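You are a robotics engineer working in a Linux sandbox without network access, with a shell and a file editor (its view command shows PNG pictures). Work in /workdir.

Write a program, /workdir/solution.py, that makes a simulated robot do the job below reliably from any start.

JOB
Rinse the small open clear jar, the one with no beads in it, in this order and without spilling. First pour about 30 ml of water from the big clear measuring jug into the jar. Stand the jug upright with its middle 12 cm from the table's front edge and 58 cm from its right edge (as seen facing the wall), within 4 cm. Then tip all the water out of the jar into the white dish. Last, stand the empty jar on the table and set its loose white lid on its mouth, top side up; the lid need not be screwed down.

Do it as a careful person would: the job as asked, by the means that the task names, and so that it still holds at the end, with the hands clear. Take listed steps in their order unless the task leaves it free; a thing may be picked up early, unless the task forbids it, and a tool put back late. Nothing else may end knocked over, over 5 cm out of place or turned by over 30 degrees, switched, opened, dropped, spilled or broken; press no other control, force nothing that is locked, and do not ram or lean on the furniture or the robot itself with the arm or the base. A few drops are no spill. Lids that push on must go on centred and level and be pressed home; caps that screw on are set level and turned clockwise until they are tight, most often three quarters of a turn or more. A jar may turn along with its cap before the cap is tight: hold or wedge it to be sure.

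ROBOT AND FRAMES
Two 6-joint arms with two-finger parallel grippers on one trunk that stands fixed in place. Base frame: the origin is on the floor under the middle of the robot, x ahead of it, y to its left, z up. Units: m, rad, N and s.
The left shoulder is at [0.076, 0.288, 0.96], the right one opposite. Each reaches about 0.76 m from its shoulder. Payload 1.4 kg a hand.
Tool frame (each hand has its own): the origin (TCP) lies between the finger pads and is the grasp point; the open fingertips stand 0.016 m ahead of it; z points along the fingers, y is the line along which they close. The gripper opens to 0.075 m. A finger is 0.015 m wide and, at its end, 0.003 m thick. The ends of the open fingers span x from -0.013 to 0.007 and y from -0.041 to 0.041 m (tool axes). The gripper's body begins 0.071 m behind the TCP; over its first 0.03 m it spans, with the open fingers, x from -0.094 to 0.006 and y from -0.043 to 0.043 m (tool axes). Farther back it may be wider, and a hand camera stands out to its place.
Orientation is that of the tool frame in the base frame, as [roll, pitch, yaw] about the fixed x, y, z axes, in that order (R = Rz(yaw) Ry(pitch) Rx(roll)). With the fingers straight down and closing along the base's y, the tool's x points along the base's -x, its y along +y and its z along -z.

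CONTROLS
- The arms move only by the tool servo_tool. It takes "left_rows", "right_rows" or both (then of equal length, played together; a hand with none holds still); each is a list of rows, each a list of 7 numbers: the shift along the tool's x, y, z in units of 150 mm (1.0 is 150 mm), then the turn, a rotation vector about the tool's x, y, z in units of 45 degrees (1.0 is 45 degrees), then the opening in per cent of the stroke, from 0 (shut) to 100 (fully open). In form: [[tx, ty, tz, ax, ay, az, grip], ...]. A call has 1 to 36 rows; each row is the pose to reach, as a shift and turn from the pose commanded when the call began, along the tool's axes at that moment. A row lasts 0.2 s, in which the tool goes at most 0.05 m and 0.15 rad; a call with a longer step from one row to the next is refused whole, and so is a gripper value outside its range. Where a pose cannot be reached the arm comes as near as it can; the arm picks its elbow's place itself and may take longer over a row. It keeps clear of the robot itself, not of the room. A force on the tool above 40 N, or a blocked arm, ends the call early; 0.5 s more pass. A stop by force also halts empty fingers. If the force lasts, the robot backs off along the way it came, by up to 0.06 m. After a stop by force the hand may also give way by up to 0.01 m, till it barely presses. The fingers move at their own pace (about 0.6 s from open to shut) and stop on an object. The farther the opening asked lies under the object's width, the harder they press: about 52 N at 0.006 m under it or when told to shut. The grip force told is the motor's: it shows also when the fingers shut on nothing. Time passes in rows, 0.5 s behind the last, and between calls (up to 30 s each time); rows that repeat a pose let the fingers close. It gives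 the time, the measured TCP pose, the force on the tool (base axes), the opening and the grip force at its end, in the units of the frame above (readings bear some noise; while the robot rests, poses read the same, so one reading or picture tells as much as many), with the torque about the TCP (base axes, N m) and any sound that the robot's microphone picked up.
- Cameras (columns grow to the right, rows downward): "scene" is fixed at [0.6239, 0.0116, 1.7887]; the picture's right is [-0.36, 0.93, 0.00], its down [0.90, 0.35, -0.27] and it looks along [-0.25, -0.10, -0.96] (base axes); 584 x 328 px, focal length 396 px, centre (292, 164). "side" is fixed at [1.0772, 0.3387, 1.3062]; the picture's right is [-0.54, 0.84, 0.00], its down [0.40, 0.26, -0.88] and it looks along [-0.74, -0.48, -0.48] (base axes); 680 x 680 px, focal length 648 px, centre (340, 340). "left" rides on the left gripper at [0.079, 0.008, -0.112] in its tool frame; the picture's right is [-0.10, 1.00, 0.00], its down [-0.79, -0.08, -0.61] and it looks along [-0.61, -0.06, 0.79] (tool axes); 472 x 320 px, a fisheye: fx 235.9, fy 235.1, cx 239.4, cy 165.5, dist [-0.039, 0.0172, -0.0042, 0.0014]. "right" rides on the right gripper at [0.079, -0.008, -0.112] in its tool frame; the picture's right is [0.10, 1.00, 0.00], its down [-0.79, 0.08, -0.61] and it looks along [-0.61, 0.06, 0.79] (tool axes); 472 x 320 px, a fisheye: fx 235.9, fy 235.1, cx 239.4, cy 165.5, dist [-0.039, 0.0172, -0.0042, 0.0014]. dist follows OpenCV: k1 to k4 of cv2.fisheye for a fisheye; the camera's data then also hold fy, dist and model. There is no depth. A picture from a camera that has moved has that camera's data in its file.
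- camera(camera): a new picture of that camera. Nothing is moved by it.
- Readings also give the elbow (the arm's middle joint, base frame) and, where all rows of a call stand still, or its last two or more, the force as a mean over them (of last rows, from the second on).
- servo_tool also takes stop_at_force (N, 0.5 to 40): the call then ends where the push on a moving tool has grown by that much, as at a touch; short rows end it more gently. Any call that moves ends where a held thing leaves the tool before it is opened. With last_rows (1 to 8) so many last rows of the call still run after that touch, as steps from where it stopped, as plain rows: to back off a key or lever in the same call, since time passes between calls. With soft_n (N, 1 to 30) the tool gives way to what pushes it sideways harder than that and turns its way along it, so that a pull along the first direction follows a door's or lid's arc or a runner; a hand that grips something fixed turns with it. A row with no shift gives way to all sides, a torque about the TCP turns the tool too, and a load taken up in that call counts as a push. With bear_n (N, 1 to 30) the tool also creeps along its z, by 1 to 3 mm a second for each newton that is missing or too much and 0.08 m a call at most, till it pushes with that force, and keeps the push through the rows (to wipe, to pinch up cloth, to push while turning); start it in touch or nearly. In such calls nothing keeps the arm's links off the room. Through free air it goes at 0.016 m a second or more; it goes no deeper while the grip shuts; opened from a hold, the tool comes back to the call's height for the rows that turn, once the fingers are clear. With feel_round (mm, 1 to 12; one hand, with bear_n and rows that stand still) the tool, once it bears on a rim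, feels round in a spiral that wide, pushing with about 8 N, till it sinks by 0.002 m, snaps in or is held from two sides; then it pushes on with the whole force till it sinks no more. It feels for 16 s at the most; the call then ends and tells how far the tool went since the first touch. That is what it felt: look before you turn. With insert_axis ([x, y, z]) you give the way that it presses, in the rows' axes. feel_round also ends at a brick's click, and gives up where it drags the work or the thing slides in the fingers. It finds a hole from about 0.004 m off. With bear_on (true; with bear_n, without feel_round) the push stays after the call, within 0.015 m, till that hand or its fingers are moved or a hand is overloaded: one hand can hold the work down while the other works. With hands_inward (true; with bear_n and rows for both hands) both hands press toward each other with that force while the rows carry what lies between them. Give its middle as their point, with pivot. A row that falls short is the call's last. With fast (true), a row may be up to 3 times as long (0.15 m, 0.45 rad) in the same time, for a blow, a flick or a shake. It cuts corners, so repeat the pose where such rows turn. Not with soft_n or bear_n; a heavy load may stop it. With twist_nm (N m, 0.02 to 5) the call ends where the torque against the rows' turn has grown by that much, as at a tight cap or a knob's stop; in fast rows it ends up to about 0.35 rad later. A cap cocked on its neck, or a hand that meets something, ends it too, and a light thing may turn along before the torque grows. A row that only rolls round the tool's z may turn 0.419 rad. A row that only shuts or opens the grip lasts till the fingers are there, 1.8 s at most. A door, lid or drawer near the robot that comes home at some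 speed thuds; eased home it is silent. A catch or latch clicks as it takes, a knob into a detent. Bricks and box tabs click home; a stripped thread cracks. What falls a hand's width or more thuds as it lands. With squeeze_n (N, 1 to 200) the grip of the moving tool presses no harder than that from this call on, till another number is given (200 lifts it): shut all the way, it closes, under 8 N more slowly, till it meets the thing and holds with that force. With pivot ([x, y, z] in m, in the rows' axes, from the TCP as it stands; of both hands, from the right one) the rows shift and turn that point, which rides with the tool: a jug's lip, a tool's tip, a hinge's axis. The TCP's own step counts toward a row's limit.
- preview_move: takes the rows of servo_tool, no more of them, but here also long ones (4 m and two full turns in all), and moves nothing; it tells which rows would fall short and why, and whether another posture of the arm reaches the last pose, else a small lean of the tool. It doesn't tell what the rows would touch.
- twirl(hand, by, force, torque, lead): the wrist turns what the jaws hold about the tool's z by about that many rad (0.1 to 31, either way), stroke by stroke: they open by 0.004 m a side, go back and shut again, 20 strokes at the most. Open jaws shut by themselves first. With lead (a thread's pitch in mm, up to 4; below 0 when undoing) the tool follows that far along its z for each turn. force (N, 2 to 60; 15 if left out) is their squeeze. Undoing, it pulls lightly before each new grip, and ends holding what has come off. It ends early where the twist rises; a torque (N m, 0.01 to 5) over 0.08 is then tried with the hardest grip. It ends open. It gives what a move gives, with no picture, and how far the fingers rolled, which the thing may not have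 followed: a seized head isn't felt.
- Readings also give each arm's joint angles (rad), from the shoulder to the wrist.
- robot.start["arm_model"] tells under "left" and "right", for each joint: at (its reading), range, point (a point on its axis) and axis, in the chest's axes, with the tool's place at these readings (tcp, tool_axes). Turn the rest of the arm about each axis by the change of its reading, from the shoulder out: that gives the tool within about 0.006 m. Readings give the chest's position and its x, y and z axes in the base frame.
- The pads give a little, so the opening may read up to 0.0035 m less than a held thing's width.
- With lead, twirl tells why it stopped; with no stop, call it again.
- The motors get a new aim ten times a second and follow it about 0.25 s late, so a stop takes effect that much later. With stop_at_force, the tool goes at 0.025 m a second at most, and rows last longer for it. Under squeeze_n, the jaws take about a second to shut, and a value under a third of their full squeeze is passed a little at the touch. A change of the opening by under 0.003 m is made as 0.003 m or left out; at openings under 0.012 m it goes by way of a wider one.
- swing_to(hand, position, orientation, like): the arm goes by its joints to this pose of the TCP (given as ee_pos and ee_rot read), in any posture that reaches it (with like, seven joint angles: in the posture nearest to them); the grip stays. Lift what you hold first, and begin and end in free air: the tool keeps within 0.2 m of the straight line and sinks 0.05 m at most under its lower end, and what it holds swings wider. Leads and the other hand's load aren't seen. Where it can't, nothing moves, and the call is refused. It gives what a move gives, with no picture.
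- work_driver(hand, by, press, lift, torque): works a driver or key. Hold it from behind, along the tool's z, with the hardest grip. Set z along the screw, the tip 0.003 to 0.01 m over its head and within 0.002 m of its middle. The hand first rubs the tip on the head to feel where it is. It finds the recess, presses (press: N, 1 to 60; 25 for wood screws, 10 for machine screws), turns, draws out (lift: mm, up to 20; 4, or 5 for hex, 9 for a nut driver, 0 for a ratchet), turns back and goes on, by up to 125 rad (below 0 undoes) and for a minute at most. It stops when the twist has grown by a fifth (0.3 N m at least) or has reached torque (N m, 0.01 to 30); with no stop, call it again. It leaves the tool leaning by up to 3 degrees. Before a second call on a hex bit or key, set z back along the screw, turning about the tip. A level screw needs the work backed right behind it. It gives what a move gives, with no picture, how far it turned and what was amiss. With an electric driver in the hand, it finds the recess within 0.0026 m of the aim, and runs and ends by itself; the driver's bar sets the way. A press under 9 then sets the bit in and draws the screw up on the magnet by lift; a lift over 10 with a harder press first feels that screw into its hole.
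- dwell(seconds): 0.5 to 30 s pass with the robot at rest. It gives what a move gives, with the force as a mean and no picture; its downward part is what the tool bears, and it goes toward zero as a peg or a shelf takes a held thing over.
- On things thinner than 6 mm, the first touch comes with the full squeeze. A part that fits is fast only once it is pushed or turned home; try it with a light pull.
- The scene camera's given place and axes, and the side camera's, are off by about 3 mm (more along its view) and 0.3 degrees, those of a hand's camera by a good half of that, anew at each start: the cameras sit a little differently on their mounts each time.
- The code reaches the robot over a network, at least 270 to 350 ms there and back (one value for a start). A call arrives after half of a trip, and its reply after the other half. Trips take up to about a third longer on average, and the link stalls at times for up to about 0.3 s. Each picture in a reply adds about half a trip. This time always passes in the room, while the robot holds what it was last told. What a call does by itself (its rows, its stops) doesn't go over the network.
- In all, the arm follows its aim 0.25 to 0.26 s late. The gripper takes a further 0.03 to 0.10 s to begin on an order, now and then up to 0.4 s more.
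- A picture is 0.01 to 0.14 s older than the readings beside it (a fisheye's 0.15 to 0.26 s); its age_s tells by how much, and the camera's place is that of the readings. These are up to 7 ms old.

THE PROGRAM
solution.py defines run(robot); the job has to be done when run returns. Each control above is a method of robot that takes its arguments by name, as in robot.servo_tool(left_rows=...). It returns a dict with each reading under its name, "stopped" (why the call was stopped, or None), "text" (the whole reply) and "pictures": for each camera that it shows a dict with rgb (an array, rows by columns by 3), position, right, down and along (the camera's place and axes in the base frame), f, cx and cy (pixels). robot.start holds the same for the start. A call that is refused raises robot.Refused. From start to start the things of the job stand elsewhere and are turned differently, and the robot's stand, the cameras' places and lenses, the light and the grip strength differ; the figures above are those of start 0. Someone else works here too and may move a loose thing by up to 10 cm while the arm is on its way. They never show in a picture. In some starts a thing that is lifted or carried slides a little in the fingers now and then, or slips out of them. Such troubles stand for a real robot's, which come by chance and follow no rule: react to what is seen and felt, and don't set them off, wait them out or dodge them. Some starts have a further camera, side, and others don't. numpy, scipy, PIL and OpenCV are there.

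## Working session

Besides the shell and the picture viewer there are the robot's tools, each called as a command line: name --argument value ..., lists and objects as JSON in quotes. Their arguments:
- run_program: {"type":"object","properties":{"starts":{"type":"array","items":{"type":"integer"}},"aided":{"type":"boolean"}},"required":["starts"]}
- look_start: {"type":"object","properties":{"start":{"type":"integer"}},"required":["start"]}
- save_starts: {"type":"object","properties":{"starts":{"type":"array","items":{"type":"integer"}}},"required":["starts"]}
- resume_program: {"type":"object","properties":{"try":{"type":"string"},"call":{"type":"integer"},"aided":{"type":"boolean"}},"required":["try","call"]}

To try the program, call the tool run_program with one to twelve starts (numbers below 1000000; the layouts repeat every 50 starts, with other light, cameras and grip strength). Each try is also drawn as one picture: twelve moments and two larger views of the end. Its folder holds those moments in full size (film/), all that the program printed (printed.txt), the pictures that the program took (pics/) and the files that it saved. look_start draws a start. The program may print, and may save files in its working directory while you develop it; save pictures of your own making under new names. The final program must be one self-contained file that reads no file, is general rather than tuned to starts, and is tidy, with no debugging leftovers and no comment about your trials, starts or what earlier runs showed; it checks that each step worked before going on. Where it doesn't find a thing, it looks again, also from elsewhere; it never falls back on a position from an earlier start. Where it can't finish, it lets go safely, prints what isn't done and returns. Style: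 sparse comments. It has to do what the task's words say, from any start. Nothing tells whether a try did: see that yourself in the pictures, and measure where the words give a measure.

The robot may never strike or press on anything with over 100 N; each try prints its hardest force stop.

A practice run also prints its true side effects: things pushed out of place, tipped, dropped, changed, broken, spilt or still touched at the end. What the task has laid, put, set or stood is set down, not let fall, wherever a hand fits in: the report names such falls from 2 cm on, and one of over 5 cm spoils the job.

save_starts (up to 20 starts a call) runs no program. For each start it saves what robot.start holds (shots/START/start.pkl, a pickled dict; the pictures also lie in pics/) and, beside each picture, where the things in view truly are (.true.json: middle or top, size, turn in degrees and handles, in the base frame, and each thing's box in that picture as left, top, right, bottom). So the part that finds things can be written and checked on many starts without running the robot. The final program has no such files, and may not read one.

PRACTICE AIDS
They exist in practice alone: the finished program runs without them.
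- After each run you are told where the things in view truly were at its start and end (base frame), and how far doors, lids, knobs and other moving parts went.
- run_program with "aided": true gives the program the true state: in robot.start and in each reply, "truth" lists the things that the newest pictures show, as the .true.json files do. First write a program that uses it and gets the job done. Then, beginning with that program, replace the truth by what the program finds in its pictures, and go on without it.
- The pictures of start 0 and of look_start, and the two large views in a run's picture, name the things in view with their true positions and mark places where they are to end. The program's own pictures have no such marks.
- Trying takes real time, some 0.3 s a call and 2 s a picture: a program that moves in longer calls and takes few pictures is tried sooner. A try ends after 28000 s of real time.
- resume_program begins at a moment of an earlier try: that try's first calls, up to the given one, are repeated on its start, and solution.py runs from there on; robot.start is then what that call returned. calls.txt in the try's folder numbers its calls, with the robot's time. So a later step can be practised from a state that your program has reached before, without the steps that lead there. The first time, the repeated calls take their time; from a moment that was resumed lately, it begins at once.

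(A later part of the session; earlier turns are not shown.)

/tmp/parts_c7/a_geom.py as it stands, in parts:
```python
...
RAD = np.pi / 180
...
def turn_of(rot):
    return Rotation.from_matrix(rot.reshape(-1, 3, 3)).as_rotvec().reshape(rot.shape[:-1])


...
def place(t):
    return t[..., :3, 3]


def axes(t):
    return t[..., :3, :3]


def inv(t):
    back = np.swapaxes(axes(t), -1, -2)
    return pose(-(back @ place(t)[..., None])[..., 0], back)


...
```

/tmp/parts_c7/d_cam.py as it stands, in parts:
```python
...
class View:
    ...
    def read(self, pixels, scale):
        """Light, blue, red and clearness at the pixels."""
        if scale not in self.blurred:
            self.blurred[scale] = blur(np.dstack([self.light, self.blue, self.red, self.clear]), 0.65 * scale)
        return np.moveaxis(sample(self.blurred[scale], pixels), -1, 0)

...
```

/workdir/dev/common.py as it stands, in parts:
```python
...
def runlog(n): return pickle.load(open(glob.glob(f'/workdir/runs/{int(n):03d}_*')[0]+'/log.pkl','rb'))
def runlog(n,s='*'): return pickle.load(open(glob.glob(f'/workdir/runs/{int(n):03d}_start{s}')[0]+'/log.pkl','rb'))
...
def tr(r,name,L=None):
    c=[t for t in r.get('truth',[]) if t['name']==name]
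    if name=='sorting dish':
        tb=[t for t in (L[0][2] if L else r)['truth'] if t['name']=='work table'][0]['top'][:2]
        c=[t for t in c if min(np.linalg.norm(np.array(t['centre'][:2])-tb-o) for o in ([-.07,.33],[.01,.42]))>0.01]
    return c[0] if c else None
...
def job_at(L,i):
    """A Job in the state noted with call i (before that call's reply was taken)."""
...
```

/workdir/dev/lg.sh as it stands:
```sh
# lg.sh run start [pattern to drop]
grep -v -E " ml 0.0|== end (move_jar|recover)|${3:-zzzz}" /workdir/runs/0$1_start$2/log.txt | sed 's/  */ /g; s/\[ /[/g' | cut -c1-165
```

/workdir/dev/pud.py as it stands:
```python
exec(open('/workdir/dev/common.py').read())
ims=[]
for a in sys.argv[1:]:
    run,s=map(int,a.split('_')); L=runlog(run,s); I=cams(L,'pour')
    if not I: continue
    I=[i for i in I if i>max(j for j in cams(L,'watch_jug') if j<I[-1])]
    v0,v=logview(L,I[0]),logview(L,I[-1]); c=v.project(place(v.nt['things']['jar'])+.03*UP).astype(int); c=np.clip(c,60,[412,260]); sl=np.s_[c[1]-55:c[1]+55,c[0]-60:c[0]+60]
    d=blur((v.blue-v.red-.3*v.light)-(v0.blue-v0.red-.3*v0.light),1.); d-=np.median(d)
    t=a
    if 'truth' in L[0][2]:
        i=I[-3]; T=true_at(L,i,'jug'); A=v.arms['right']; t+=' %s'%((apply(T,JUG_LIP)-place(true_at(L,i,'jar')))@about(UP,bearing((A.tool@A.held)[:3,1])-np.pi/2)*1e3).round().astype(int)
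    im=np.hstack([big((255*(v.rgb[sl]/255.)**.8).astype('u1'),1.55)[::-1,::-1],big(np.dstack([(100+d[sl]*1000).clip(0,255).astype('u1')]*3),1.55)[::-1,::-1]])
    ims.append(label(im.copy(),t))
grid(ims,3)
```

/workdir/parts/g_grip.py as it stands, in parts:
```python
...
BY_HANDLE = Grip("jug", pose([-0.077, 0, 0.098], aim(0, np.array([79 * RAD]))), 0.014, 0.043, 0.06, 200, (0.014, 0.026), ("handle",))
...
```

run_program --starts '[3,6,7,8,9,10]' --aided true

```text
start 3: the program ran to its end; ended at 344 s after 163 calls; force stops 0; side effects: none; picture: runs/028_start3/film.png
truly, at the start (base frame, m): water jug middle [0.489, -0.247, 0.832], turned 69.0 degrees; spare bead jar middle [0.396, 0.013, 0.789], turned 83.0 degrees; work table top [0.75, 0.0, 0.76], turned -90.0 degrees; sorting dish middle [0.491, 0.235, 0.772], turned -151.0 degrees; jar lid middle [0.45, 0.1, 0.766], turned -90.0 degrees; sorting dish middle [0.68, 0.33, 0.772], turned -90.0 degrees; kitchen scale tare button middle [0.624, 0.565, 0.779], slid to -0.0 (shut 0.0, open 0.002); round-nose pliers handle middle [0.632, -0.105, 0.766], turned to -0.0 degrees (shut 0.0, open 15.0); sorting dish middle [0.76, 0.42, 0.772], turned -90.0 degrees; round-nose pliers middle [0.657, -0.101, 0.766], turned -90.0 degrees; brass bangle middle [0.72, -0.42, 0.762], turned -90.0 degrees
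truly, at the end (base frame, m): water jug middle [0.473, -0.175, 0.832], turned -119.0 degrees; spare bead jar middle [0.428, 0.021, 0.789], turned 33.0 degrees; work table top [0.75, 0.0, 0.76], turned -90.0 degrees; sorting dish middle [0.491, 0.235, 0.772], turned -151.0 degrees; jar lid middle [0.428, 0.021, 0.818], turned -89.0 degrees
truly, parts that move: kitchen scale tare button slides from 0 (shut) to 2 (open) mm: -0 at the start, -0 to -0 on the way, -0 at the end; round-nose pliers handle turns from 0 (shut) to 15 (open) degrees: -0 at the start, -0 to -0 on the way, -0 at the end; flat-nose pliers handle turns from 0 (shut) to 24 (open) degrees: -0 at the start, -0 to -0 on the way, -0 at the end; cleaner time key slides from 0 (shut) to 2 (open) mm: -0 at the start, -0 to -0 on the way, -0 at the end
About 29 ml are in the jar.
Done.

start 6: the program ran to its end; ended at 378 s after 173 calls; force stops 0; side effects: none; picture: runs/028_start6/film.png
truly, at the start (base frame, m): water jug middle [0.549, -0.159, 0.832], turned -83.0 degrees; spare bead jar middle [0.523, 0.066, 0.789], turned 48.0 degrees; work table top [0.75, 0.1, 0.76], turned -90.0 degrees; sorting dish middle [0.539, 0.314, 0.772], turned 61.0 degrees; jar lid middle [0.45, 0.2, 0.766], turned -90.0 degrees; sponge middle [0.68, -0.43, 0.776]; brass bangle middle [0.72, -0.32, 0.762], turned -90.0 degrees; steel bangle middle [0.75, -0.235, 0.762], turned -90.0 degrees; round-nose pliers handle middle [0.632, -0.005, 0.766], turned to -0.0 degrees (shut 0.0, open 15.0); round-nose pliers middle [0.657, -0.001, 0.766], turned -90.0 degrees
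truly, at the end (base frame, m): water jug middle [0.468, -0.064, 0.832], turned -131.0 degrees; spare bead jar middle [0.525, 0.162, 0.789], turned 36.0 degrees; work table top [0.75, 0.1, 0.76], turned -90.0 degrees; sorting dish middle [0.539, 0.314, 0.772], turned 61.0 degrees; jar lid middle [0.525, 0.162, 0.818], turned -88.0 degrees
truly, parts that move: round-nose pliers handle turns from 0 (shut) to 15 (open) degrees: -0 at the start, -0 to -0 on the way, -0 at the end; cleaner time key slides from 0 (shut) to 2 (open) mm: -0 at the start, -0 to -0 on the way, -0 at the end; cleaner start key slides from 0 (shut) to 2 (open) mm: -0 at the start, -0 to -0 on the way, -0 at the end; bead drop turns from -125 (shut) to 125 (open) degrees: -101.1 at the start, -101.1 to -101.1 on the way, -101.1 at the end
About 26 ml are in the jar.
Done.

start 7: the program ran to its end; ended at 365 s after 169 calls; force stops 0; side effects: none; picture: runs/028_start7/film.png
truly, at the start (base frame, m): water jug middle [0.533, -0.205, 0.832], turned -49.0 degrees; spare bead jar middle [0.548, 0.087, 0.789], turned -175.0 degrees; work table top [0.7, 0.1, 0.76], turned -90.0 degrees; sorting dish middle [0.532, 0.225, 0.772], turned -100.0 degrees; jar lid middle [0.4, 0.2, 0.766], turned -90.0 degrees; sponge middle [0.63, -0.43, 0.776]; brass bangle middle [0.67, -0.32, 0.762], turned -90.0 degrees; steel bangle middle [0.7, -0.235, 0.762], turned -90.0 degrees; round-nose pliers handle middle [0.582, -0.005, 0.766], turned to -0.0 degrees (shut 0.0, open 15.0); round-nose pliers middle [0.607, -0.001, 0.766], turned -90.0 degrees; gift box lid middle [0.82, -0.26, 0.781], turned -90.0 degrees; gift box middle [0.82, -0.26, 0.773], turned -90.0 degrees
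truly, at the end (base frame, m): water jug middle [0.414, -0.071, 0.832], turned -110.0 degrees; spare bead jar middle [0.436, 0.29, 0.789], turned -176.0 degrees; work table top [0.7, 0.1, 0.76], turned -90.0 degrees; sorting dish middle [0.532, 0.225, 0.772], turned -100.0 degrees; jar lid middle [0.436, 0.29, 0.818], turned -90.0 degrees
truly, parts that move: round-nose pliers handle turns from 0 (shut) to 15 (open) degrees: -0 at the start, -0 to -0 on the way, -0 at the end; cleaner time key slides from 0 (shut) to 2 (open) mm: -0 at the start, -0 to -0 on the way, -0 at the end; cleaner start key slides from 0 (shut) to 2 (open) mm: -0 at the start, -0 to -0 on the way, -0 at the end; bead drop turns from -125 (shut) to 125 (open) degrees: -101.1 at the start, -101.1 to -101.1 on the way, -101.1 at the end; bead drop turns from -125 (shut) to 125 (open) degrees: -67.2 at the start, -67.2 to -67.2 on the way, -67.2 at the end; bead drop turns from -125 (shut) to 125 (open) degrees: 101 at the start, 101 to 101 on the way, 101 at the end; bead drop turns from -125 (shut) to 125 (open) degrees: -101.1 at the start, -101.1 to -101.1 on the way, -101.1 at the end
About 30 ml are in the jar.
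Done.

start 8: the program ran to its end; ended at 339 s after 160 calls; force stops 0; side effects: none; picture: runs/028_start8/film.png
truly, at the start (base frame, m): water jug middle [0.518, -0.148, 0.832], turned 3.0 degrees; spare bead jar middle [0.422, 0.116, 0.789], turned 17.0 degrees; work table top [0.7, 0.1, 0.76], turned -90.0 degrees; sorting dish middle [0.524, 0.293, 0.772], turned 7.0 degrees; jar lid middle [0.4, 0.2, 0.766], turned -90.0 degrees; sponge middle [0.63, -0.43, 0.776]; brass bangle middle [0.67, -0.32, 0.762], turned -90.0 degrees; steel bangle middle [0.7, -0.235, 0.762], turned -90.0 degrees; round-nose pliers handle middle [0.582, -0.005, 0.766], turned to -0.0 degrees (shut 0.0, open 15.0); round-nose pliers middle [0.607, -0.001, 0.766], turned -90.0 degrees; gift box lid middle [0.82, -0.26, 0.781], turned -90.0 degrees; gift box middle [0.82, -0.26, 0.773], turned -90.0 degrees
truly, at the end (base frame, m): water jug middle [0.415, -0.079, 0.832], turned -120.0 degrees; spare bead jar middle [0.397, 0.098, 0.789], turned -55.0 degrees; work table top [0.7, 0.1, 0.76], turned -90.0 degrees; sorting dish middle [0.524, 0.293, 0.772], turned 7.0 degrees; jar lid middle [0.397, 0.098, 0.818], turned -89.0 degrees
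truly, parts that move: round-nose pliers handle turns from 0 (shut) to 15 (open) degrees: -0 at the start, -0 to -0 on the way, -0 at the end; cleaner time key slides from 0 (shut) to 2 (open) mm: -0 at the start, -0 to -0 on the way, -0 at the end; cleaner start key slides from 0 (shut) to 2 (open) mm: -0 at the start, -0 to -0 on the way, -0 at the end; bead drop turns from -125 (shut) to 125 (open) degrees: -101.1 at the start, -101.1 to -101.1 on the way, -101.1 at the end; bead drop turns from -125 (shut) to 125 (open) degrees: 101 at the start, 101 to 101 on the way, 101 at the end; flat-nose pliers handle turns from 0 (shut) to 24 (open) degrees: -0 at the start, -0 to -0 on the way, -0 at the end; bead drop turns from -125 (shut) to 144 (open) degrees: 135.7 at the start, 135.7 to 135.7 on the way, 135.7 at the end; bead drop turns from -125 (shut) to 133 (open) degrees: 125.6 at the start, 125.6 to 125.6 on the way, 125.6 at the end
About 30 ml are in the jar.
Done.

start 9: the program ran to its end; ended at 554 s after 227 calls; force stops 0; side effects: none; picture: runs/028_start9/film.png
truly, at the start (base frame, m): water jug middle [0.47, -0.282, 0.832], turned 74.0 degrees; spare bead jar middle [0.571, 0.028, 0.789], turned -55.0 degrees; work table top [0.8, 0.0, 0.76], turned -90.0 degrees; sorting dish middle [0.54, 0.263, 0.772], turned -34.0 degrees; jar lid middle [0.5, 0.1, 0.766], turned -90.0 degrees; sorting dish middle [0.73, 0.33, 0.772], turned -90.0 degrees; kitchen scale tare button middle [0.674, 0.565, 0.779], slid to -0.0 (shut 0.0, open 0.002); round-nose pliers handle middle [0.682, -0.105, 0.766], turned to -0.0 degrees (shut 0.0, open 15.0); sorting dish middle [0.81, 0.42, 0.772], turned -90.0 degrees
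truly, at the end (base frame, m): water jug middle [0.52, -0.155, 0.832], turned -120.0 degrees; spare bead jar middle [0.483, 0.013, 0.789], turned -86.0 degrees; work table top [0.8, 0.0, 0.76], turned -90.0 degrees; sorting dish middle [0.54, 0.263, 0.772], turned -34.0 degrees; jar lid middle [0.483, 0.013, 0.818], turned -93.0 degrees
truly, parts that move: kitchen scale tare button slides from 0 (shut) to 2 (open) mm: -0 at the start, -0 to -0 on the way, -0 at the end; round-nose pliers handle turns from 0 (shut) to 15 (open) degrees: -0 at the start, -0 to -0 on the way, -0 at the end; flat-nose pliers handle turns from 0 (shut) to 24 (open) degrees: -0 at the start, -0 to -0 on the way, -0 at the end; bead drop turns from -125 (shut) to 125 (open) degrees: -101.1 at the start, -101.1 to -101.1 on the way, -101.1 at the end
While pouring 30 ml into the jar: the jug has slid too far in the fingers.
About 29 ml are in the jar.
Done.

start 10: the program ran to its end; ended at 665 s after 290 calls; force stops 0; side effects: none; picture: runs/028_start10/film.png
truly, at the start (base frame, m): water jug middle [0.547, -0.223, 0.832], turned -49.0 degrees; spare bead jar middle [0.591, 0.091, 0.789], turned -119.0 degrees; work table top [0.75, 0.1, 0.76], turned -90.0 degrees; sorting dish middle [0.503, 0.348, 0.772], turned 33.0 degrees; jar lid middle [0.45, 0.2, 0.766], turned -90.0 degrees; sponge middle [0.68, -0.43, 0.776]; brass bangle middle [0.72, -0.32, 0.762], turned -90.0 degrees; steel bangle middle [0.75, -0.235, 0.762], turned -90.0 degrees; round-nose pliers handle middle [0.632, -0.005, 0.766], turned to -0.0 degrees (shut 0.0, open 15.0); round-nose pliers middle [0.657, -0.001, 0.766], turned -90.0 degrees
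truly, at the end (base frame, m): water jug middle [0.495, -0.058, 0.832], turned -118.0 degrees; spare bead jar middle [0.5, 0.056, 0.789], turned -117.0 degrees; work table top [0.75, 0.1, 0.76], turned -90.0 degrees; sorting dish middle [0.503, 0.348, 0.772], turned 33.0 degrees; jar lid middle [0.45, 0.2, 0.766], turned -90.0 degrees
truly, parts that move: round-nose pliers handle turns from 0 (shut) to 15 (open) degrees: -0 at the start, -0 to -0 on the way, -0 at the end; flat-nose pliers handle turns from 0 (shut) to 24 (open) degrees: -0 at the start, -0 to -0 on the way, -0 at the end
While pouring 30 ml into the jar: the jar is not where it was.
While pouring 30 ml into the jar: the right arm stopped: stopped in row 29 (right hand): the arm was blocked; the commanded pose is now the measured one.
While pouring 30 ml into the jar: the right arm stopped: out of reach.
While pouring 30 ml into the jar: the right arm stopped: out of reach.
While pouring 30 ml into the jar: the right arm stopped: out of reach.
About 27 ml are in the jar.
While standing the jug: the right arm stopped: out of reach.
While standing the jug: the right arm stopped: out of reach.
While standing the jug: the right arm stopped: out of reach.
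While standing the jug: the right arm stopped: out of reach.
While standing the jug: the right arm stopped: out of reach.
While standing the jug: the right arm stopped: out of reach.
Not done: standing the jug; emptying the jar into the dish; setting the lid on the jar.
```

```bash
cd /workdir; bash dev/lg.sh 28 10 " ml |aside" | cut -c1-135 | grep -v "confirm jug True" | head -64
```

```text
14 t33 survey {'jar': [6.0, -8.0, 0.0], 'lid': [7.0, -7.0, 0.0], 'dish': [7.0, -7.0, -1.0], 'jug': [5.0, -10.0, 1.0]}
14 t33 skew [1. 1.1 1.9] [5.2 1.6 0.3] edges 0.354 -0.640
18 t44 jug [4.2 0.4 0.9] yaw -1.3 level 0.0349 onset 62.6
20 t58 *** MOVED jar [-9. 69. 0.]
21 t58 TROUBLE in confirm : the jar is not where it was
23 t65 survey {'jar': [6.0, -7.0, -0.0], 'lid': [7.0, -7.0, 0.0], 'dish': [7.0, -7.0, -1.0], 'jug': [4.0, 0.0, 1.0]}
25 t73 confirm jar True 0.26 [5.3 -0.6 -0.2]
26 t77 reach jar track [-0.1 -0.2 1.5]
28 t82 lift jar left w 0.0447 weight 0.0 track [-2.4 2.8 -7.5]
32 t93 set_down [504. 55. 760.]
36 t109 reach jug track [-0.6 1.6 -2.1]
39 t115 lift jug right w 0.0051 weight 5.1 track [2.5 1.6 4.5]
45 t134 set_down [541.7 -211.7 760.4]
49 t145 jug [2.6 2.3 0.7] yaw -0.3 level 0.0361 onset 61.8
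49 t145 == end turn_jug
51 t151 confirm jar True 0.66 [7.1 -7.2 0.1]
53 t158 confirm jar True 0.46 [4.6 -1.2 0.5]
55 t162 confirm jar True 0.56 [3.7 -2.8 1.9]
55 t162 watch_jar [3.2 -2.3 2.2]
58 t172 reach jug track [-0.3 0.2 1.7]
61 t178 lift jug right w 0.0198 weight 4.9 track [7.2 1.2 11.9]
64 t185 watch_jug [0.39, 0.51, 0.46, 0.51] tilt 20.3 true 20.4 lip err [0. 1.5 4. ] true lip-jar [-32.8 -3.6 134.1]
67 t190 watch_jug [0.59, 0.59, 0.62, 0.61] tilt 31.8 true 33.2 lip err [-1.9 -3.4 7.6] true lip-jar [-15.8 -2.2 127.6]
70 t196 watch_jug [0.72, 0.74, 0.69, 0.72] tilt 52.9 true 52.7 lip err [0.6 -0.6 3.9] true lip-jar [0.7 -3.7 87.4]
73 t199 watch_jug [0.75, 0.75, 0.74, 0.72] tilt 57.6 true 56.9 lip err [-1.5 2.7 1.8] true lip-jar [1. -5.5 79.6]
126 t248 !! stopped in row 29 (right hand): the arm was blocked; the commanded pose is now the measured one fill/pour
126 t248 TROUBLE in fill : the right arm stopped: stopped in row 29 (right hand): the arm was blocked; the commanded pose is now the me
133 t269 TROUBLE in set_down : the right arm stopped: out of reach
136 t279 survey {'lid': [7.0, -7.0, 0.0], 'dish': [7.0, -7.0, -1.0], 'jar': [2.0, -3.0, 2.0], 'jug': [2.0, 0.0, 1.0]}
137 t279 confirm jar True 0.61 [6.5 -6.6 2.1]
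139 t287 confirm jar True 0.33 [3.7 -1.7 2.2]
141 t290 confirm jar True 0.42 [3.5 -3.9 1.8]
141 t290 watch_jar [2.4 -2.7 2.5]
144 t302 reach jug track [-2.3 -1.8 -25.4]
146 t305 !! None fill/lift
146 t305 TROUBLE in lift : the right arm stopped: out of reach
153 t324 TROUBLE in set_down : the right arm stopped: out of reach
156 t335 survey {'lid': [7.0, -7.0, 0.0], 'dish': [7.0, -7.0, -1.0], 'jar': [2.0, -3.0, 3.0], 'jug': [-4.0, -9.0, 1.0]}
157 t335 confirm jar True 0.61 [6.6 -6.5 2.5]
159 t343 confirm jar True 0.36 [4. -1.4 1.4]
161 t346 confirm jar True 0.51 [2. -1.3 3.3]
161 t346 watch_jar [2.9 -2.3 2.7]
165 t360 reach jug track [-0.9 5.4 -15.2]
168 t365 lift jug right w 0.0198 weight 4.2 track [4.2 6.1 -2.5]
171 t371 watch_jug [0.59, 0.63, 0.6, 0.58] tilt 15.8 true 15.9 lip err [-0.1 1.8 3.4] true lip-jar [-24.3 6.6 135.2]
174 t377 watch_jug [0.64, 0.64, 0.61, 0.59] tilt 34.4 true 33.2 lip err [3.7 -1.5 -0.1] true lip-jar [-24.4 -2. 130.6]
177 t382 watch_jug [0.66, 0.66, 0.65, 0.66] tilt 52.1 true 50.4 lip err [4.5 -1.1 -0.4] true lip-jar [-11.9 0.6 100.9]
180 t386 watch_jug [0.67, 0.67, 0.68, 0.65] tilt 55.7 true 54.9 lip err [1.6 -2. 2.1] true lip-jar [-4.7 -0.9 89.3]
185 t397 == end fill
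192 t416 !! None stand_jug/set_down/let_go
192 t416 TROUBLE in set_down : the right arm stopped: out of reach
195 t426 survey {'lid': [7.0, -7.0, 0.0], 'dish': [7.0, -7.0, -1.0], 'jar': [3.0, -2.0, 3.0], 'jug': [4.0, -9.0, 1.0]}
199 t438 jug [1. 1.6 1.3] yaw -1.7 level 0.0326 onset 63.4
202 t448 reach jug track [12.6 1.3 -16.9]
205 t454 lift jug right w 0.0187 weight 5.9 track [20.2 4.2 -1.4]
211 t464 !! None stand_jug/set_down/let_go
211 t464 TROUBLE in set_down : the right arm stopped: out of reach
214 t474 survey {'lid': [7.0, -7.0, 0.0], 'dish': [7.0, -7.0, -1.0], 'jar': [3.0, -2.0, 3.0], 'jug': [4.0, -10.0, 1.0]}
218 t486 jug [1. 0.8 0.7] yaw -0.5 level 0.0341 onset 62.6
221 t496 reach jug track [11.2 2.3 -18. ]
224 t501 lift jug right w 0.0187 weight 6.4 track [17.7 4.4 -2.8]
230 t512 !! None stand_jug/set_down/let_go
230 t512 TROUBLE in set_down : the right arm stopped: out of reach
233 t522 survey {'lid': [7.0, -7.0, 0.0], 'dish': [7.0, -7.0, -1.0], 'jar': [3.0, -2.0, 3.0], 'jug': [4.0, -10.0, 1.0]}
```

```bash
cd /workdir; cat > dev/t2.py <<'E'
exec(open('/workdir/dev/common.py').read())
L=runlog(28,10)
for i in list(range(122,135))+[143,144,145,146,192,202]:
    n,kw,r,nt=L[i]
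    if n!='servo_tool': continue
    a=L[i+1][3]['arms']['right']; t=tr(r,'water jug')
    print(i,nt['where'][-22:],len(kw.get('right_rows',[])),'w %.4f'%a['width'],r.get('right_force'),'q',a['q'].round(2),'lag',((nt['arms']['right']['goal']-a['q'])/RAD).round(1),'bias',(a['bias']/RAD).round(1),t and (t['centre'],t['tilt']),[l[60:] for l in r['text'].split('\n') if 'reach' in l])
J=job_at(L,126); A=J.right; print(place(inv(A.held)),turn_of(axes(BY_HANDLE.poses[0]@A.held))/RAD,{k:place(v) for k,v in J.things.items()},J.table.front)
E
python3 dev/t2.py;  bash dev/lg.sh 28 10 | grep " ml " | sed -n '1,30p' | cut -c1-80 | tail -8
```

```text
123 fill/pour 2 w 0.0198 [8.9, 8.1, -2.4] q [ 0.73  0.49  1.38  0.8  -0.06 -0.07] lag [ 0.  -0.6  0.7 -0.6  0.4  0.1] bias [-0.6  0.7 -0.5  0.5 -0.2  0.1] ([0.423, -0.007, 0.865], 58) []
126 fill/pour 29 w 0.0198 [-3.0, -1.0, 1.1] q [ 0.77 -0.06  2.71 -0.73 -0.14 -0.05] lag [ 0.7 -0.7  0.9 -3.6  0.1  0.1] bias [-0.6  0.7 -0.5  0.5 -0.2  0.1] ([0.398, -0.03, 0.847], 17) []
127 recover/park 0 w 0.0198 [-0.7, 0.2, -1.3] q [ 0.77 -0.06  2.71 -0.73 -0.14 -0.05] lag [0. 0. 0. 0. 0. 0.] bias [-0.6  0.7 -0.5  0.5 -0.2  0.1] ([0.398, -0.03, 0.847], 17) []
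128 ver/put_aside/set_down 15 w 0.0198 [-4.9, 0.9, 0.7] q [ 0.29  0.28  2.7  -1.18  0.71  0.23] lag [ 0.7  0.3 -0.6 -3.2 -0.6 -3.5] bias [-0.4  0.8 -0.6 -0.1 -0.4 -0.5] ([0.438, -0.051, 0.838], 6) []
129 ver/put_aside/set_down 5 w 0.0198 [0.0, 0.0, 3.3] q [ 0.29  0.37  2.7  -1.32  0.72  0.22] lag [ 0.9 -0.  -0.4 -0.1 -1.3 -3. ] bias [-0.4  0.8 -0.6 -0.1 -0.4 -0.5] ([0.444, -0.049, 0.837], 4) []
130 ver/put_aside/set_down 8 w 0.0198 [0.3, -1.5, 3.9] q [ 0.28  0.38  2.71 -1.3   0.72  0.21] lag [ 1.2 -0.6 -0.9 -0.8 -1.1 -2.6] bias [-0.4  0.8 -0.6 -0.1 -0.4 -0.5] ([0.443, -0.051, 0.834], 1) []
131 ver/put_aside/set_down 1 w 0.0200 [0.2, -0.3, 2.8] q [ 0.28  0.38  2.71 -1.29  0.72  0.21] lag [ 1.3 -0.5 -0.9 -1.4 -1.1 -2.6] bias [-0.4  0.8 -0.6 -0.1 -0.4 -0.5] ([0.443, -0.05, 0.833], 1) []
132 ver/put_aside/set_down 7 w 0.0200 [0.9, 1.8, 7.0] q [ 0.26  0.41  2.72 -1.36  0.76  0.22] lag [ 1.3  0.3 -0.2 -1.6 -1.9 -2.6] bias [-0.4  0.8 -0.6 -0.1 -0.4 -0.5] ([0.44, -0.051, 0.834], 3) []
133 _aside/set_down/let_go 1 w 0.0601 [0.3, -0.7, 0.8] q [ 0.26  0.4   2.72 -1.36  0.75  0.21] lag [ 1.3  0.7 -0.2 -1.3 -1.8 -2. ] bias [-0.4  0.8 -0.6 -0.1 -0.4 -0.5] ([0.44, -0.053, 0.832], 0) ["ow 1 (row 1: the arm can't take that pose from this posture; short by 0.0 m and 0.105 rad)"]
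134 recover/park 19 w 0.0000 [0.6, 0.1, -2.0] q [-0.17 -0.73  2.8   0.12  0.32  0.05] lag [ 4.4  0.5 -7.2  6.5 -3.1 -1.9] bias [ 0.2  0.9 -1.2  0.5 -1.  -1. ] ([0.44, -0.053, 0.832], 0) []
144 fill/reach_for 8 w 0.0603 [-0.5, -1.0, 3.5] q [ 0.24  0.56  2.72 -1.53  0.75  0.18] lag [ 0.2 -8.6 -0.1  8.6 -0.   0.6] bias [ 1.2 -0.6 -2.2  2.3 -1.2 -1.1] ([0.44, -0.053, 0.832], 0) []
145 fill/lift 1 w 0.0196 [-1.4, -1.9, 3.2] q [ 0.24  0.57  2.72 -1.54  0.75  0.17] lag [ 0.2 -9.  -0.1  9.4 -0.2  0.9] bias [ 1.2 -0.6 -2.2  2.3 -1.2 -1.1] ([0.441, -0.053, 0.833], 0) []
146 fill/lift 8 w 0.0196 [0.2, -1.5, -5.7] q [ 0.24  0.54  2.72 -1.5   0.75  0.18] lag [ 0.2 -7.4  0.1  7.  -0.1  0.5] bias [ 1.2 -0.6 -2.2  2.3 -1.2 -1.1] ([0.44, -0.053, 0.833], 1) ['ow 4 (row 4: joint 4 at its end (1 is at the shoulder); short by 0.003 m and 0.035 rad)']
192 nd_jug/set_down/let_go 1 w 0.0603 [1.0, 0.0, 0.6] q [ 0.16  0.58  2.57 -1.44  0.84  0.21] lag [ 0.9 -4.   3.9  3.4 -1.1  0.4] bias [-0.3  0.3 -5.6  5.1  0.6  0.2] ([0.492, -0.065, 0.832], 0) ["ow 1 (row 1: the arm can't take that pose from this posture; short by 0.0 m and 0.052 rad)"]
202 stand_jug/reach_for 8 w 0.0603 [-3.8, -2.8, 2.5] q [ 0.18  0.56  2.47 -1.23  0.8   0.21] lag [ 0.3 -4.7  4.1 -1.4 -0.7 -0.4] bias [ 0.5  0.9 -5.6  5.7 -0.4 -0.3] ([0.493, -0.064, 0.832], 0) []
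[-0.0709  0.005   0.0984] [-0.      4.9392  0.    ] {'lid': array([0.4569, 0.193 , 0.76  ]), 'dish': array([0.51  , 0.3412, 0.76  ]), 'jar': array([0.5022, 0.0527, 0.7622])} 0.35
112 t229 ml 13.5 tilt 65.5 goal 65.5 true 63.6 [6. -4.5 71.1]
114 t230 ml 14.9 tilt 65.5 goal 65.7 true 63.6 [6. -4.5 71.1]
116 t232 ml 15.8 tilt 65.9 goal 66.0 true 63.5 [7.5 -4.3 71.3]
118 t233 ml 17.8 tilt 66.1 goal 66.2 true 63.5 [7.5 -4.3 71.3]
120 t235 ml 20.8 tilt 66.1 goal 66.4 true 63.5 [7.5 -4.3 71.3]
122 t236 ml 26.1 tilt 66.5 goal 66.6 true 63.3 [7.7 -4.3 73.8]
125 t240 ml 27.4 tilt 62.0 goal 61.6 true 57.7 [7.7 -7.8 71. ]
184 t390 ml 26.7 tilt 52.9 goal 52.8 true 52.0 [-5.5 -0.4 91.8]
```

```bash
cd /workdir; for s in 3 6 7 8 9; do echo "== $s"; bash dev/lg.sh 28 $s | grep -E " ml " | cut -c1-70 | sed -n '1p' ;  bash dev/lg.sh 28 $s | grep -E " ml .*tilt" | cut -c1-70 | tail -2; bash dev/lg.sh 28 $s | grep -E "aside" | awk '{printf "%s ",$4}'; echo;  bash dev/lg.sh 28 $s | grep -E "held lid" | sed 's/.*jar//' | tr '\n' ' '; bash dev/lg.sh 28 $s | grep -E "lid_seen" | tail -2 | sed 's/.*tilt/tilt/; s/array//' | tr '\n' ' '; echo; done; bash dev/lg.sh 28 9 | grep -B4 -A3 "too far" | cut -c1-150; python3 - <<'E'
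exec(open('/workdir/dev/common.py').read())
print(runlog(28,10)[126][2]['text'][:900])
E
python3 dev/pud.py 28_3 28_6 28_7 28_8 28_9 28_10
```

```text
== 3
100 t192 ml 7.9 tilt 66.5 goal 66.4 true 63.4 [1. 4.7 69.5]
110 t200 ml 23.4 tilt 67.1 goal 67.0 true 64.1 [0.5 5.7 69.3]
113 t204 ml 29.4 tilt 62.1 goal 62.0 true 59.6 [-0.2 2.3 67.6]
5.0 2.0 0.0 0.0 
 [0.3 -0.8 83.5]  [1.5 -0.4 73.2]  [0.5 -0.8 67.5]  [0.1 0.1 62.2] tilt 1.6 z 62.2 like 0.08 ('true', ([1., 1., 62.]), 0) tilt 2.2 z 53.3 like 1.00 ('true', ([0., 0., 52.]), 0) 
== 6
97 t205 ml 7.3 tilt 63.2 goal 63.3 true 61.7 [1.1 -7. 68.7]
105 t212 ml 22.8 tilt 63.6 goal 63.7 true 62.5 [1.9 -6.9 68.2]
108 t216 ml 26.1 tilt 59.1 goal 58.7 true 57.5 [0.9 -2.7 69.5]
-1.0 -4.0 0.0 0.0 
 [-0.6 -1.7 81.4]  [2.1 -2.6 77.7]  [0.7 0.4 68.2]  [1.2 0.9 60.5]  [0.5 0.4 55. ]  [-2.9 -0.7 60.1]  [-0.5 0.2 63.5]  [2.8 -0.9 64.9]  [-0.1 0.7 57.7] tilt 1.0 z 54.9 like 1.00 ('true', ([0., 0., 52.]), 0) tilt 2.1 z 52.3 like 1.00 ('true', ([0., 0., 52.]), 0) 
== 7
96 t199 ml 12.2 tilt 63.8 goal 64.1 true 63.5 [0.2 3.4 70.4]
110 t213 ml 28.1 tilt 64.4 goal 64.3 true 64.7 [-0.2 3.8 68.3]
113 t217 ml 30.4 tilt 59.6 goal 59.3 true 59.2 [0.2 4.2 74.3]
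-9.0 3.0 -5.0 0.0 
 [0.2 -5.4 86. ]  [2.6 2.7 72.5]  [0.7 -0.2 64.6]  [0.1 -0.4 61.9] tilt 8.1 z 54.5 like 1.00 ('true', ([0., 3., 56.]), 10) tilt 0.4 z 53.2 like 1.00 ('true', ([0., 0., 52.]), 0) 
== 8
88 t175 ml 9.9 tilt 62.3 goal 62.6 true 60.7 [3.4 -3.1 70.5]
100 t184 ml 25.1 tilt 63.4 goal 63.5 true 61.8 [4.8 -2.8 70.4]
103 t188 ml 30.4 tilt 58.4 goal 58.5 true 57.2 [3. -4.7 70.9]
4.0 0.0 -1.0 0.0 
 [1.2 -1.4 85.1]  [1.1 0. 75.1]  [-0.7 0.1 65.5]  [-0.1 -0.1 61.9]  [1.8 -0.7 60.4] tilt 9.3 z 53.8 like 1.00 ('true', ([2., 2., 55.]), 11) tilt 1.8 z 52.2 like 1.00 ('true', ([0., 0., 52.]), 0) 
== 9
154 t372 ml 11.9 tilt 64.9 goal 65.0 true 62.9 [1.7 -1.7 70.5]
168 t387 ml 22.8 tilt 65.6 goal 65.3 true 63.8 [0.2 -2.1 69.9]
171 t392 ml 29.0 tilt 60.4 goal 60.3 true 58.2 [1. -5. 71.1]
-1.0 0.0 0.0 0.0 
 [0.2 -3.3 87.5]  [0.4 0.8 68.3]  [0.1 1.5 61.6]  [1.4 -1. 63.8] tilt 8.6 z 53.8 like 1.00 ('true', ([1., -3., 55.]), 12) tilt 1.5 z 52.2 like 1.00 ('true', ([0., 0., 52.]), 0) 
69 t198 confirm jar True 0.47 [2.9 -8.6 3.1]
69 t198 watch_jar [-1.1 -5.4 5.4]
72 t209 reach jug track [-0.9 -0.8 0.8]
75 t214 lift jug right w 0.0194 weight 5.8 track [0.9 -0.9 4.5]
79 t230 TROUBLE in watch_jug : the jug has slid too far in the fingers
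87 t256 set_down [495. -200. 760.]
89 t264 survey {'lid': [-4.0, 3.0, -0.0], 'dish': [-6.0, 3.0, -1.0], 'jar': [-1.0, -5.0, 5.0], 'jug': [-2.0, 8.0, 0.0]}
91 t272 confirm jug True 0.50 [3.1 4.9 1.2]
clock: 248.1
left_ee_pos: [0.4579, 0.1306, 0.89]
left_ee_rot: [3.112, 0.847, 2.463]
left_force: [-0.1, -0.9, 0.0]
left_ft_torque: [0.0, 0.0, 0.04]
left_gripper_width: 0.0
left_finger_force: 0.1
left_joint angles: [0.34, 0.202, 0.0, 2.176, -0.061, 1.347, -0.229]
left_elbow: [0.1289, 0.2759, 1.219]
right_ee_pos: [0.3494, -0.048, 0.9155]
right_ee_rot: [-3.142, 1.234, -2.519]
right_force: [-3.0, -1.0, 1.1]
right_ft_torque: [0.06, 0.03, -0.03]
right_gripper_width: 0.0198
right_finger_force: 54.0
right_joint angles: [0.771, -0.063, 0.0, 2.71, -0.737, 1.71, 0.049]
right_elbow: [0.062, -0.2981, 1.2229]
right joints allow a turn about the tool's z of: [1.92, -2.094]
chest position: [0.0, 0.0, 0.96]
chest axes: [[1.0, 0.0, 0.0], [0.0, 1.0, 0.0], [0.0, 0.0, 1.0]]
stops so far: 1
stopped in row 29 (right hand): the arm was blocked; the commanded pose is now the measured oneTraceback (most recent call last):
  File "/workdir/dev/pud.py", line 11, in <module>
    i=I[-3]; T=true_at(L,i,'jug'); A=v.arms['right']; t+=' %s'%((apply(T,JUG_LIP)-place(true_at(L,i,'jar')))@about(UP,bearing((A.tool@A.held)[:3,1])-np.pi/2)*1e3).round().astype(int)
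      ~^^^^
IndexError: list index out of range
```

View /workdir/dev/m.png

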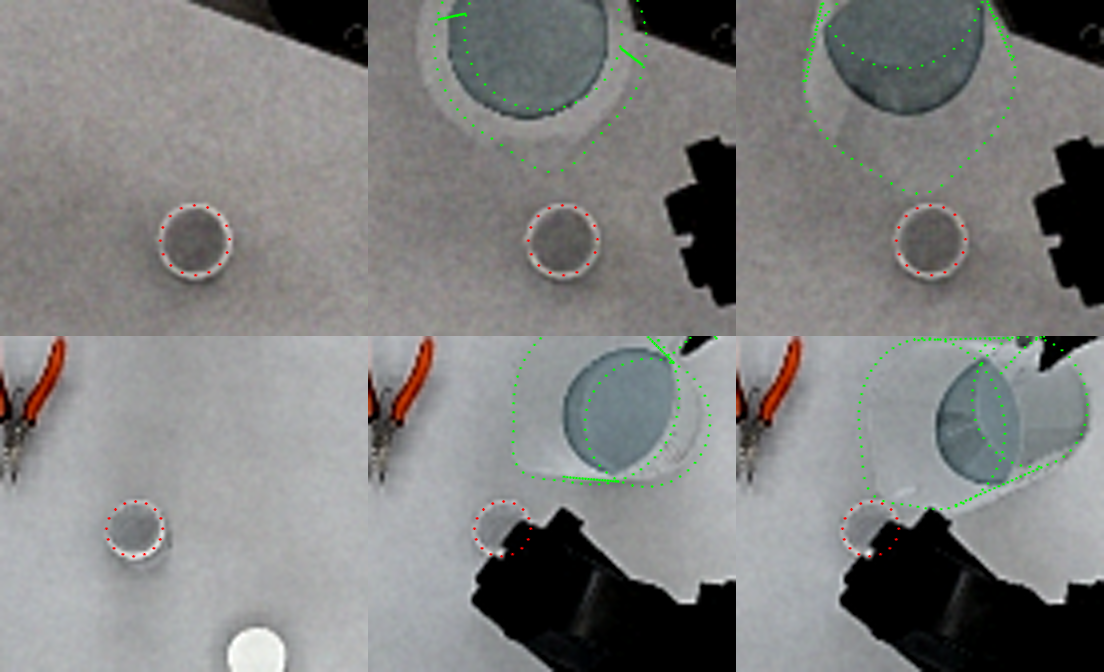

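```bash
cd /workdir; ls; wc -l parts/*.py; cat parts/c_arm.py
```

```text
dev
old
parts
pics
runs
shots
solution.py
start0
  108 parts/a_geom.py
   61 parts/b_kin.py
  145 parts/c_arm.py
  151 parts/d_cam.py
  246 parts/e_see.py
  140 parts/f_plan.py
   57 parts/g_grip.py
  562 parts/h_job.py
 1470 total
# --------------------------------------------------------------------- arm

STIFFNESS = np.array([80.0, 80.0, 80.0, 16.0, 15.0, 15.0])
FRICTION = np.array([0.2, 0.5, 0.28, 0.26, 0.22, 0.25]) * RAD
PLAY = np.array([0.22, 0, 0, 0, 0, 0]) * RAD

# Balls that cover each thing, in its own frame.
AROUND = np.arange(8) * np.pi / 4
LOADS = {None: np.zeros((0, 4)),
         "jug": np.concatenate([vec(0.04 * np.cos(AROUND), 0.04 * np.sin(AROUND), 0.011, 0.012),
                                vec(0.049 * np.cos(AROUND), 0.049 * np.sin(AROUND), 0.136, 0.01),
                                [[0, 0, 0.06, 0.054], [0, 0, 0.095, 0.056], [0.064, 0, 0.139, 0.008]]]),
         "jar": np.concatenate([vec(0.015 * np.cos(AROUND), 0.015 * np.sin(AROUND), 0.007, 0.008), [[0, 0, 0.035, 0.024]]]),
         "lid": vec(0.016 * np.cos(AROUND), 0.016 * np.sin(AROUND), 0.006, 0.007)}


def load_balls(name, held):
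    return np.hstack([apply(held, LOADS[name][:, :3]), LOADS[name][:, 3:]])


def resampled(path, marks, at):
    return vec(*[np.interp(at, marks, angle) for angle in path.T])


class Arm:
    """Follows joint paths, leading the command by the joints' sag and friction."""

    def __init__(self, robot, side):
        self.robot, self.side = robot, side
        self.calibrate(np.zeros(6))
        self.q = None
        self.take(robot.start)
        self.command, self.goal = self.q.copy(), self.q.copy()
        self.bias, self.drag = np.zeros(6), np.zeros(6)
        self.opening = self.width
        self.holds, self.held, self.held_width, self.weight = None, np.eye(4), 0.0, 0.0

    def take(self, reply):
        rot = Rotation.from_euler("xyz", reply[self.side + "_ee_rot"]).as_matrix()
        self.reading = pose(reply[self.side + "_ee_pos"], rot)
        q = joints(self.side, self.reading)
        self.q = q if self.q is None else np.clip(self.q, q - PLAY, q + PLAY)
        self.width = reply[self.side + "_gripper_width"]

    def calibrate(self, skew):
        """The wrist joints are skewed against their readings, which are right at the TCP for a hand that points down."""
        down = joints(self.side, pose(BASES[self.side] + 0.3 * X, DOWN))
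        self.skew, self.offset = skew, place(chain(self.side, down)[0]) - place(chain(self.side, down + skew)[0])

    def pose_at(self, q):
        return shifted(chain(self.side, q + self.skew)[0], self.offset)

    def solve(self, tool):
        return joints(self.side, shifted(tool, -self.offset)) - self.skew

    @property
    def tool(self):
        return self.pose_at(self.q)

    @property
    def target(self):
        return self.pose_at(self.goal)

    @property
    def load(self):
        return load_balls(self.holds, self.held)

    def balls(self, q, opening=None, load=None):
        half = (self.width if opening is None else opening) / 2
        finger = FINGER_BALLS + [0, half, 0, 0]
        own = np.concatenate([finger, finger * [1, -1, 1, 1], HAND_BALLS, self.load if load is None else load])
        _, points, pins = chain(self.side, q)
        elbow, pitch, wrist = (points[..., joint, :] for joint in (2, 3, 4))
        links = [wrist + 0.062 * pins[..., 4, :]] + [pitch + share * (elbow - pitch) for share in (0, 0.25, 0.5, 0.75, 1)]
        centres = np.concatenate([apply(self.pose_at(q), own[:, :3]), np.stack(links, -2)], -2)
        return centres, np.r_[own[:, 3], [0.04] * len(links)]

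    def sag(self, q):
        tool, points, pins = chain(self.side, q)
        torque = np.cross(apply(tool @ self.held, 0.045 * UP)[..., None, :] - points, UP)
        return (torque * pins).sum(-1) / STIFFNESS

    def send(self, commands, **options):
        steps = inv(chain(self.side, self.command)[0]) @ chain(self.side, np.array(commands))[0]
        grip = np.full((len(steps), 1), min(100.0, 100 * self.opening / STROKE))
        rows = np.hstack([place(steps) / 0.15, turn_of(axes(steps)) / (np.pi / 4), grip])
        reply = self.robot.servo_tool(**{self.side + "_rows": rows.tolist()}, **options)
        self.take(reply)
        self.command = commands[-1]
        fault = reply["stopped"] or ("out of reach" if "out of reach" in reply["text"] else None)
        if fault:
            self.goal, self.command = self.q.copy(), self.q + self.weight * self.sag(self.q)
        if self.holds and self.width < 0.6 * self.held_width:
            fault, self.holds, self.weight = "it lost the " + self.holds, None, 0.0
        if fault:
            raise Trouble("the %s arm stopped: %s" % (self.side, fault))

    def follow(self, path, weights=None, learn=0.3, **options):
        weights = np.full(len(path), self.weight) if weights is None else weights
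        previous, commands = self.goal, []
        for q, weight in zip(path, weights):
            moving = np.abs(q - previous) > 0.04 * RAD
            self.drag = np.where(moving, np.sign(q - previous), self.drag)
            previous = np.where(moving, q, previous)
            lead = weight * self.sag(q) + self.bias + self.drag * (FRICTION + PLAY)
            commands.append(np.clip(q + lead, LOW + 0.004, HIGH - 0.004))
        self.goal, self.weight = path[-1], weights[-1]
        self.send(commands, **options)
        self.bias = self.bias + learn * np.clip(self.goal - self.q, -2 * RAD, 2 * RAD)

    def run(self, path, speed, **options):
        """Goes along a joint path from the present goal, easing in and out."""
        path = resampled(np.concatenate([[self.goal], path]), np.arange(len(path) + 1), np.linspace(0, len(path), 300))
        tools = self.pose_at(path)
        turns = norm(turn_of(axes(inv(tools[:-1]) @ tools[1:])))
        way = np.r_[0, np.cumsum(np.maximum(norm(np.diff(place(tools), axis=0)), 0.36 * turns) + 1e-7)]
        rows = int(1.5 * way[-1] / (0.2 * speed)) + 2
        calls = -(-rows // 36)
        t = np.linspace(0, 1, -(-rows // calls) + 1)[1:]
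        for call in range(calls):
            at = (call + t * t * (3 - 2 * t)) / calls * way[-1]
            self.follow(resampled(path, way, at), **options)

    def line(self, start, end, pivot=(0, 0, 0)):
        return self.solve(between(start, end, np.linspace(0, 1, 16), pivot))

    def move(self, tool, speed=0.08, pivot=(0, 0, 0), **options):
        self.run(self.line(self.target, tool, pivot), speed, **options)

    def rise(self, height, speed=0.08, **options):
        self.move(shifted(self.target, UP * height), speed, **options)

    def bear(self, weight):
        """Takes a weight over from the table, or hands it back."""
        self.follow([self.goal] * 8, np.linspace(self.weight, weight, 9)[1:], learn=0)

    def weigh(self):
        sag = self.sag(self.q)
        self.weight += float(np.clip(sag @ (self.goal - self.q) / (sag @ sag), -2, 2))

    def grip(self, opening, **options):
        self.opening = opening
        self.send([self.command], **options)
```

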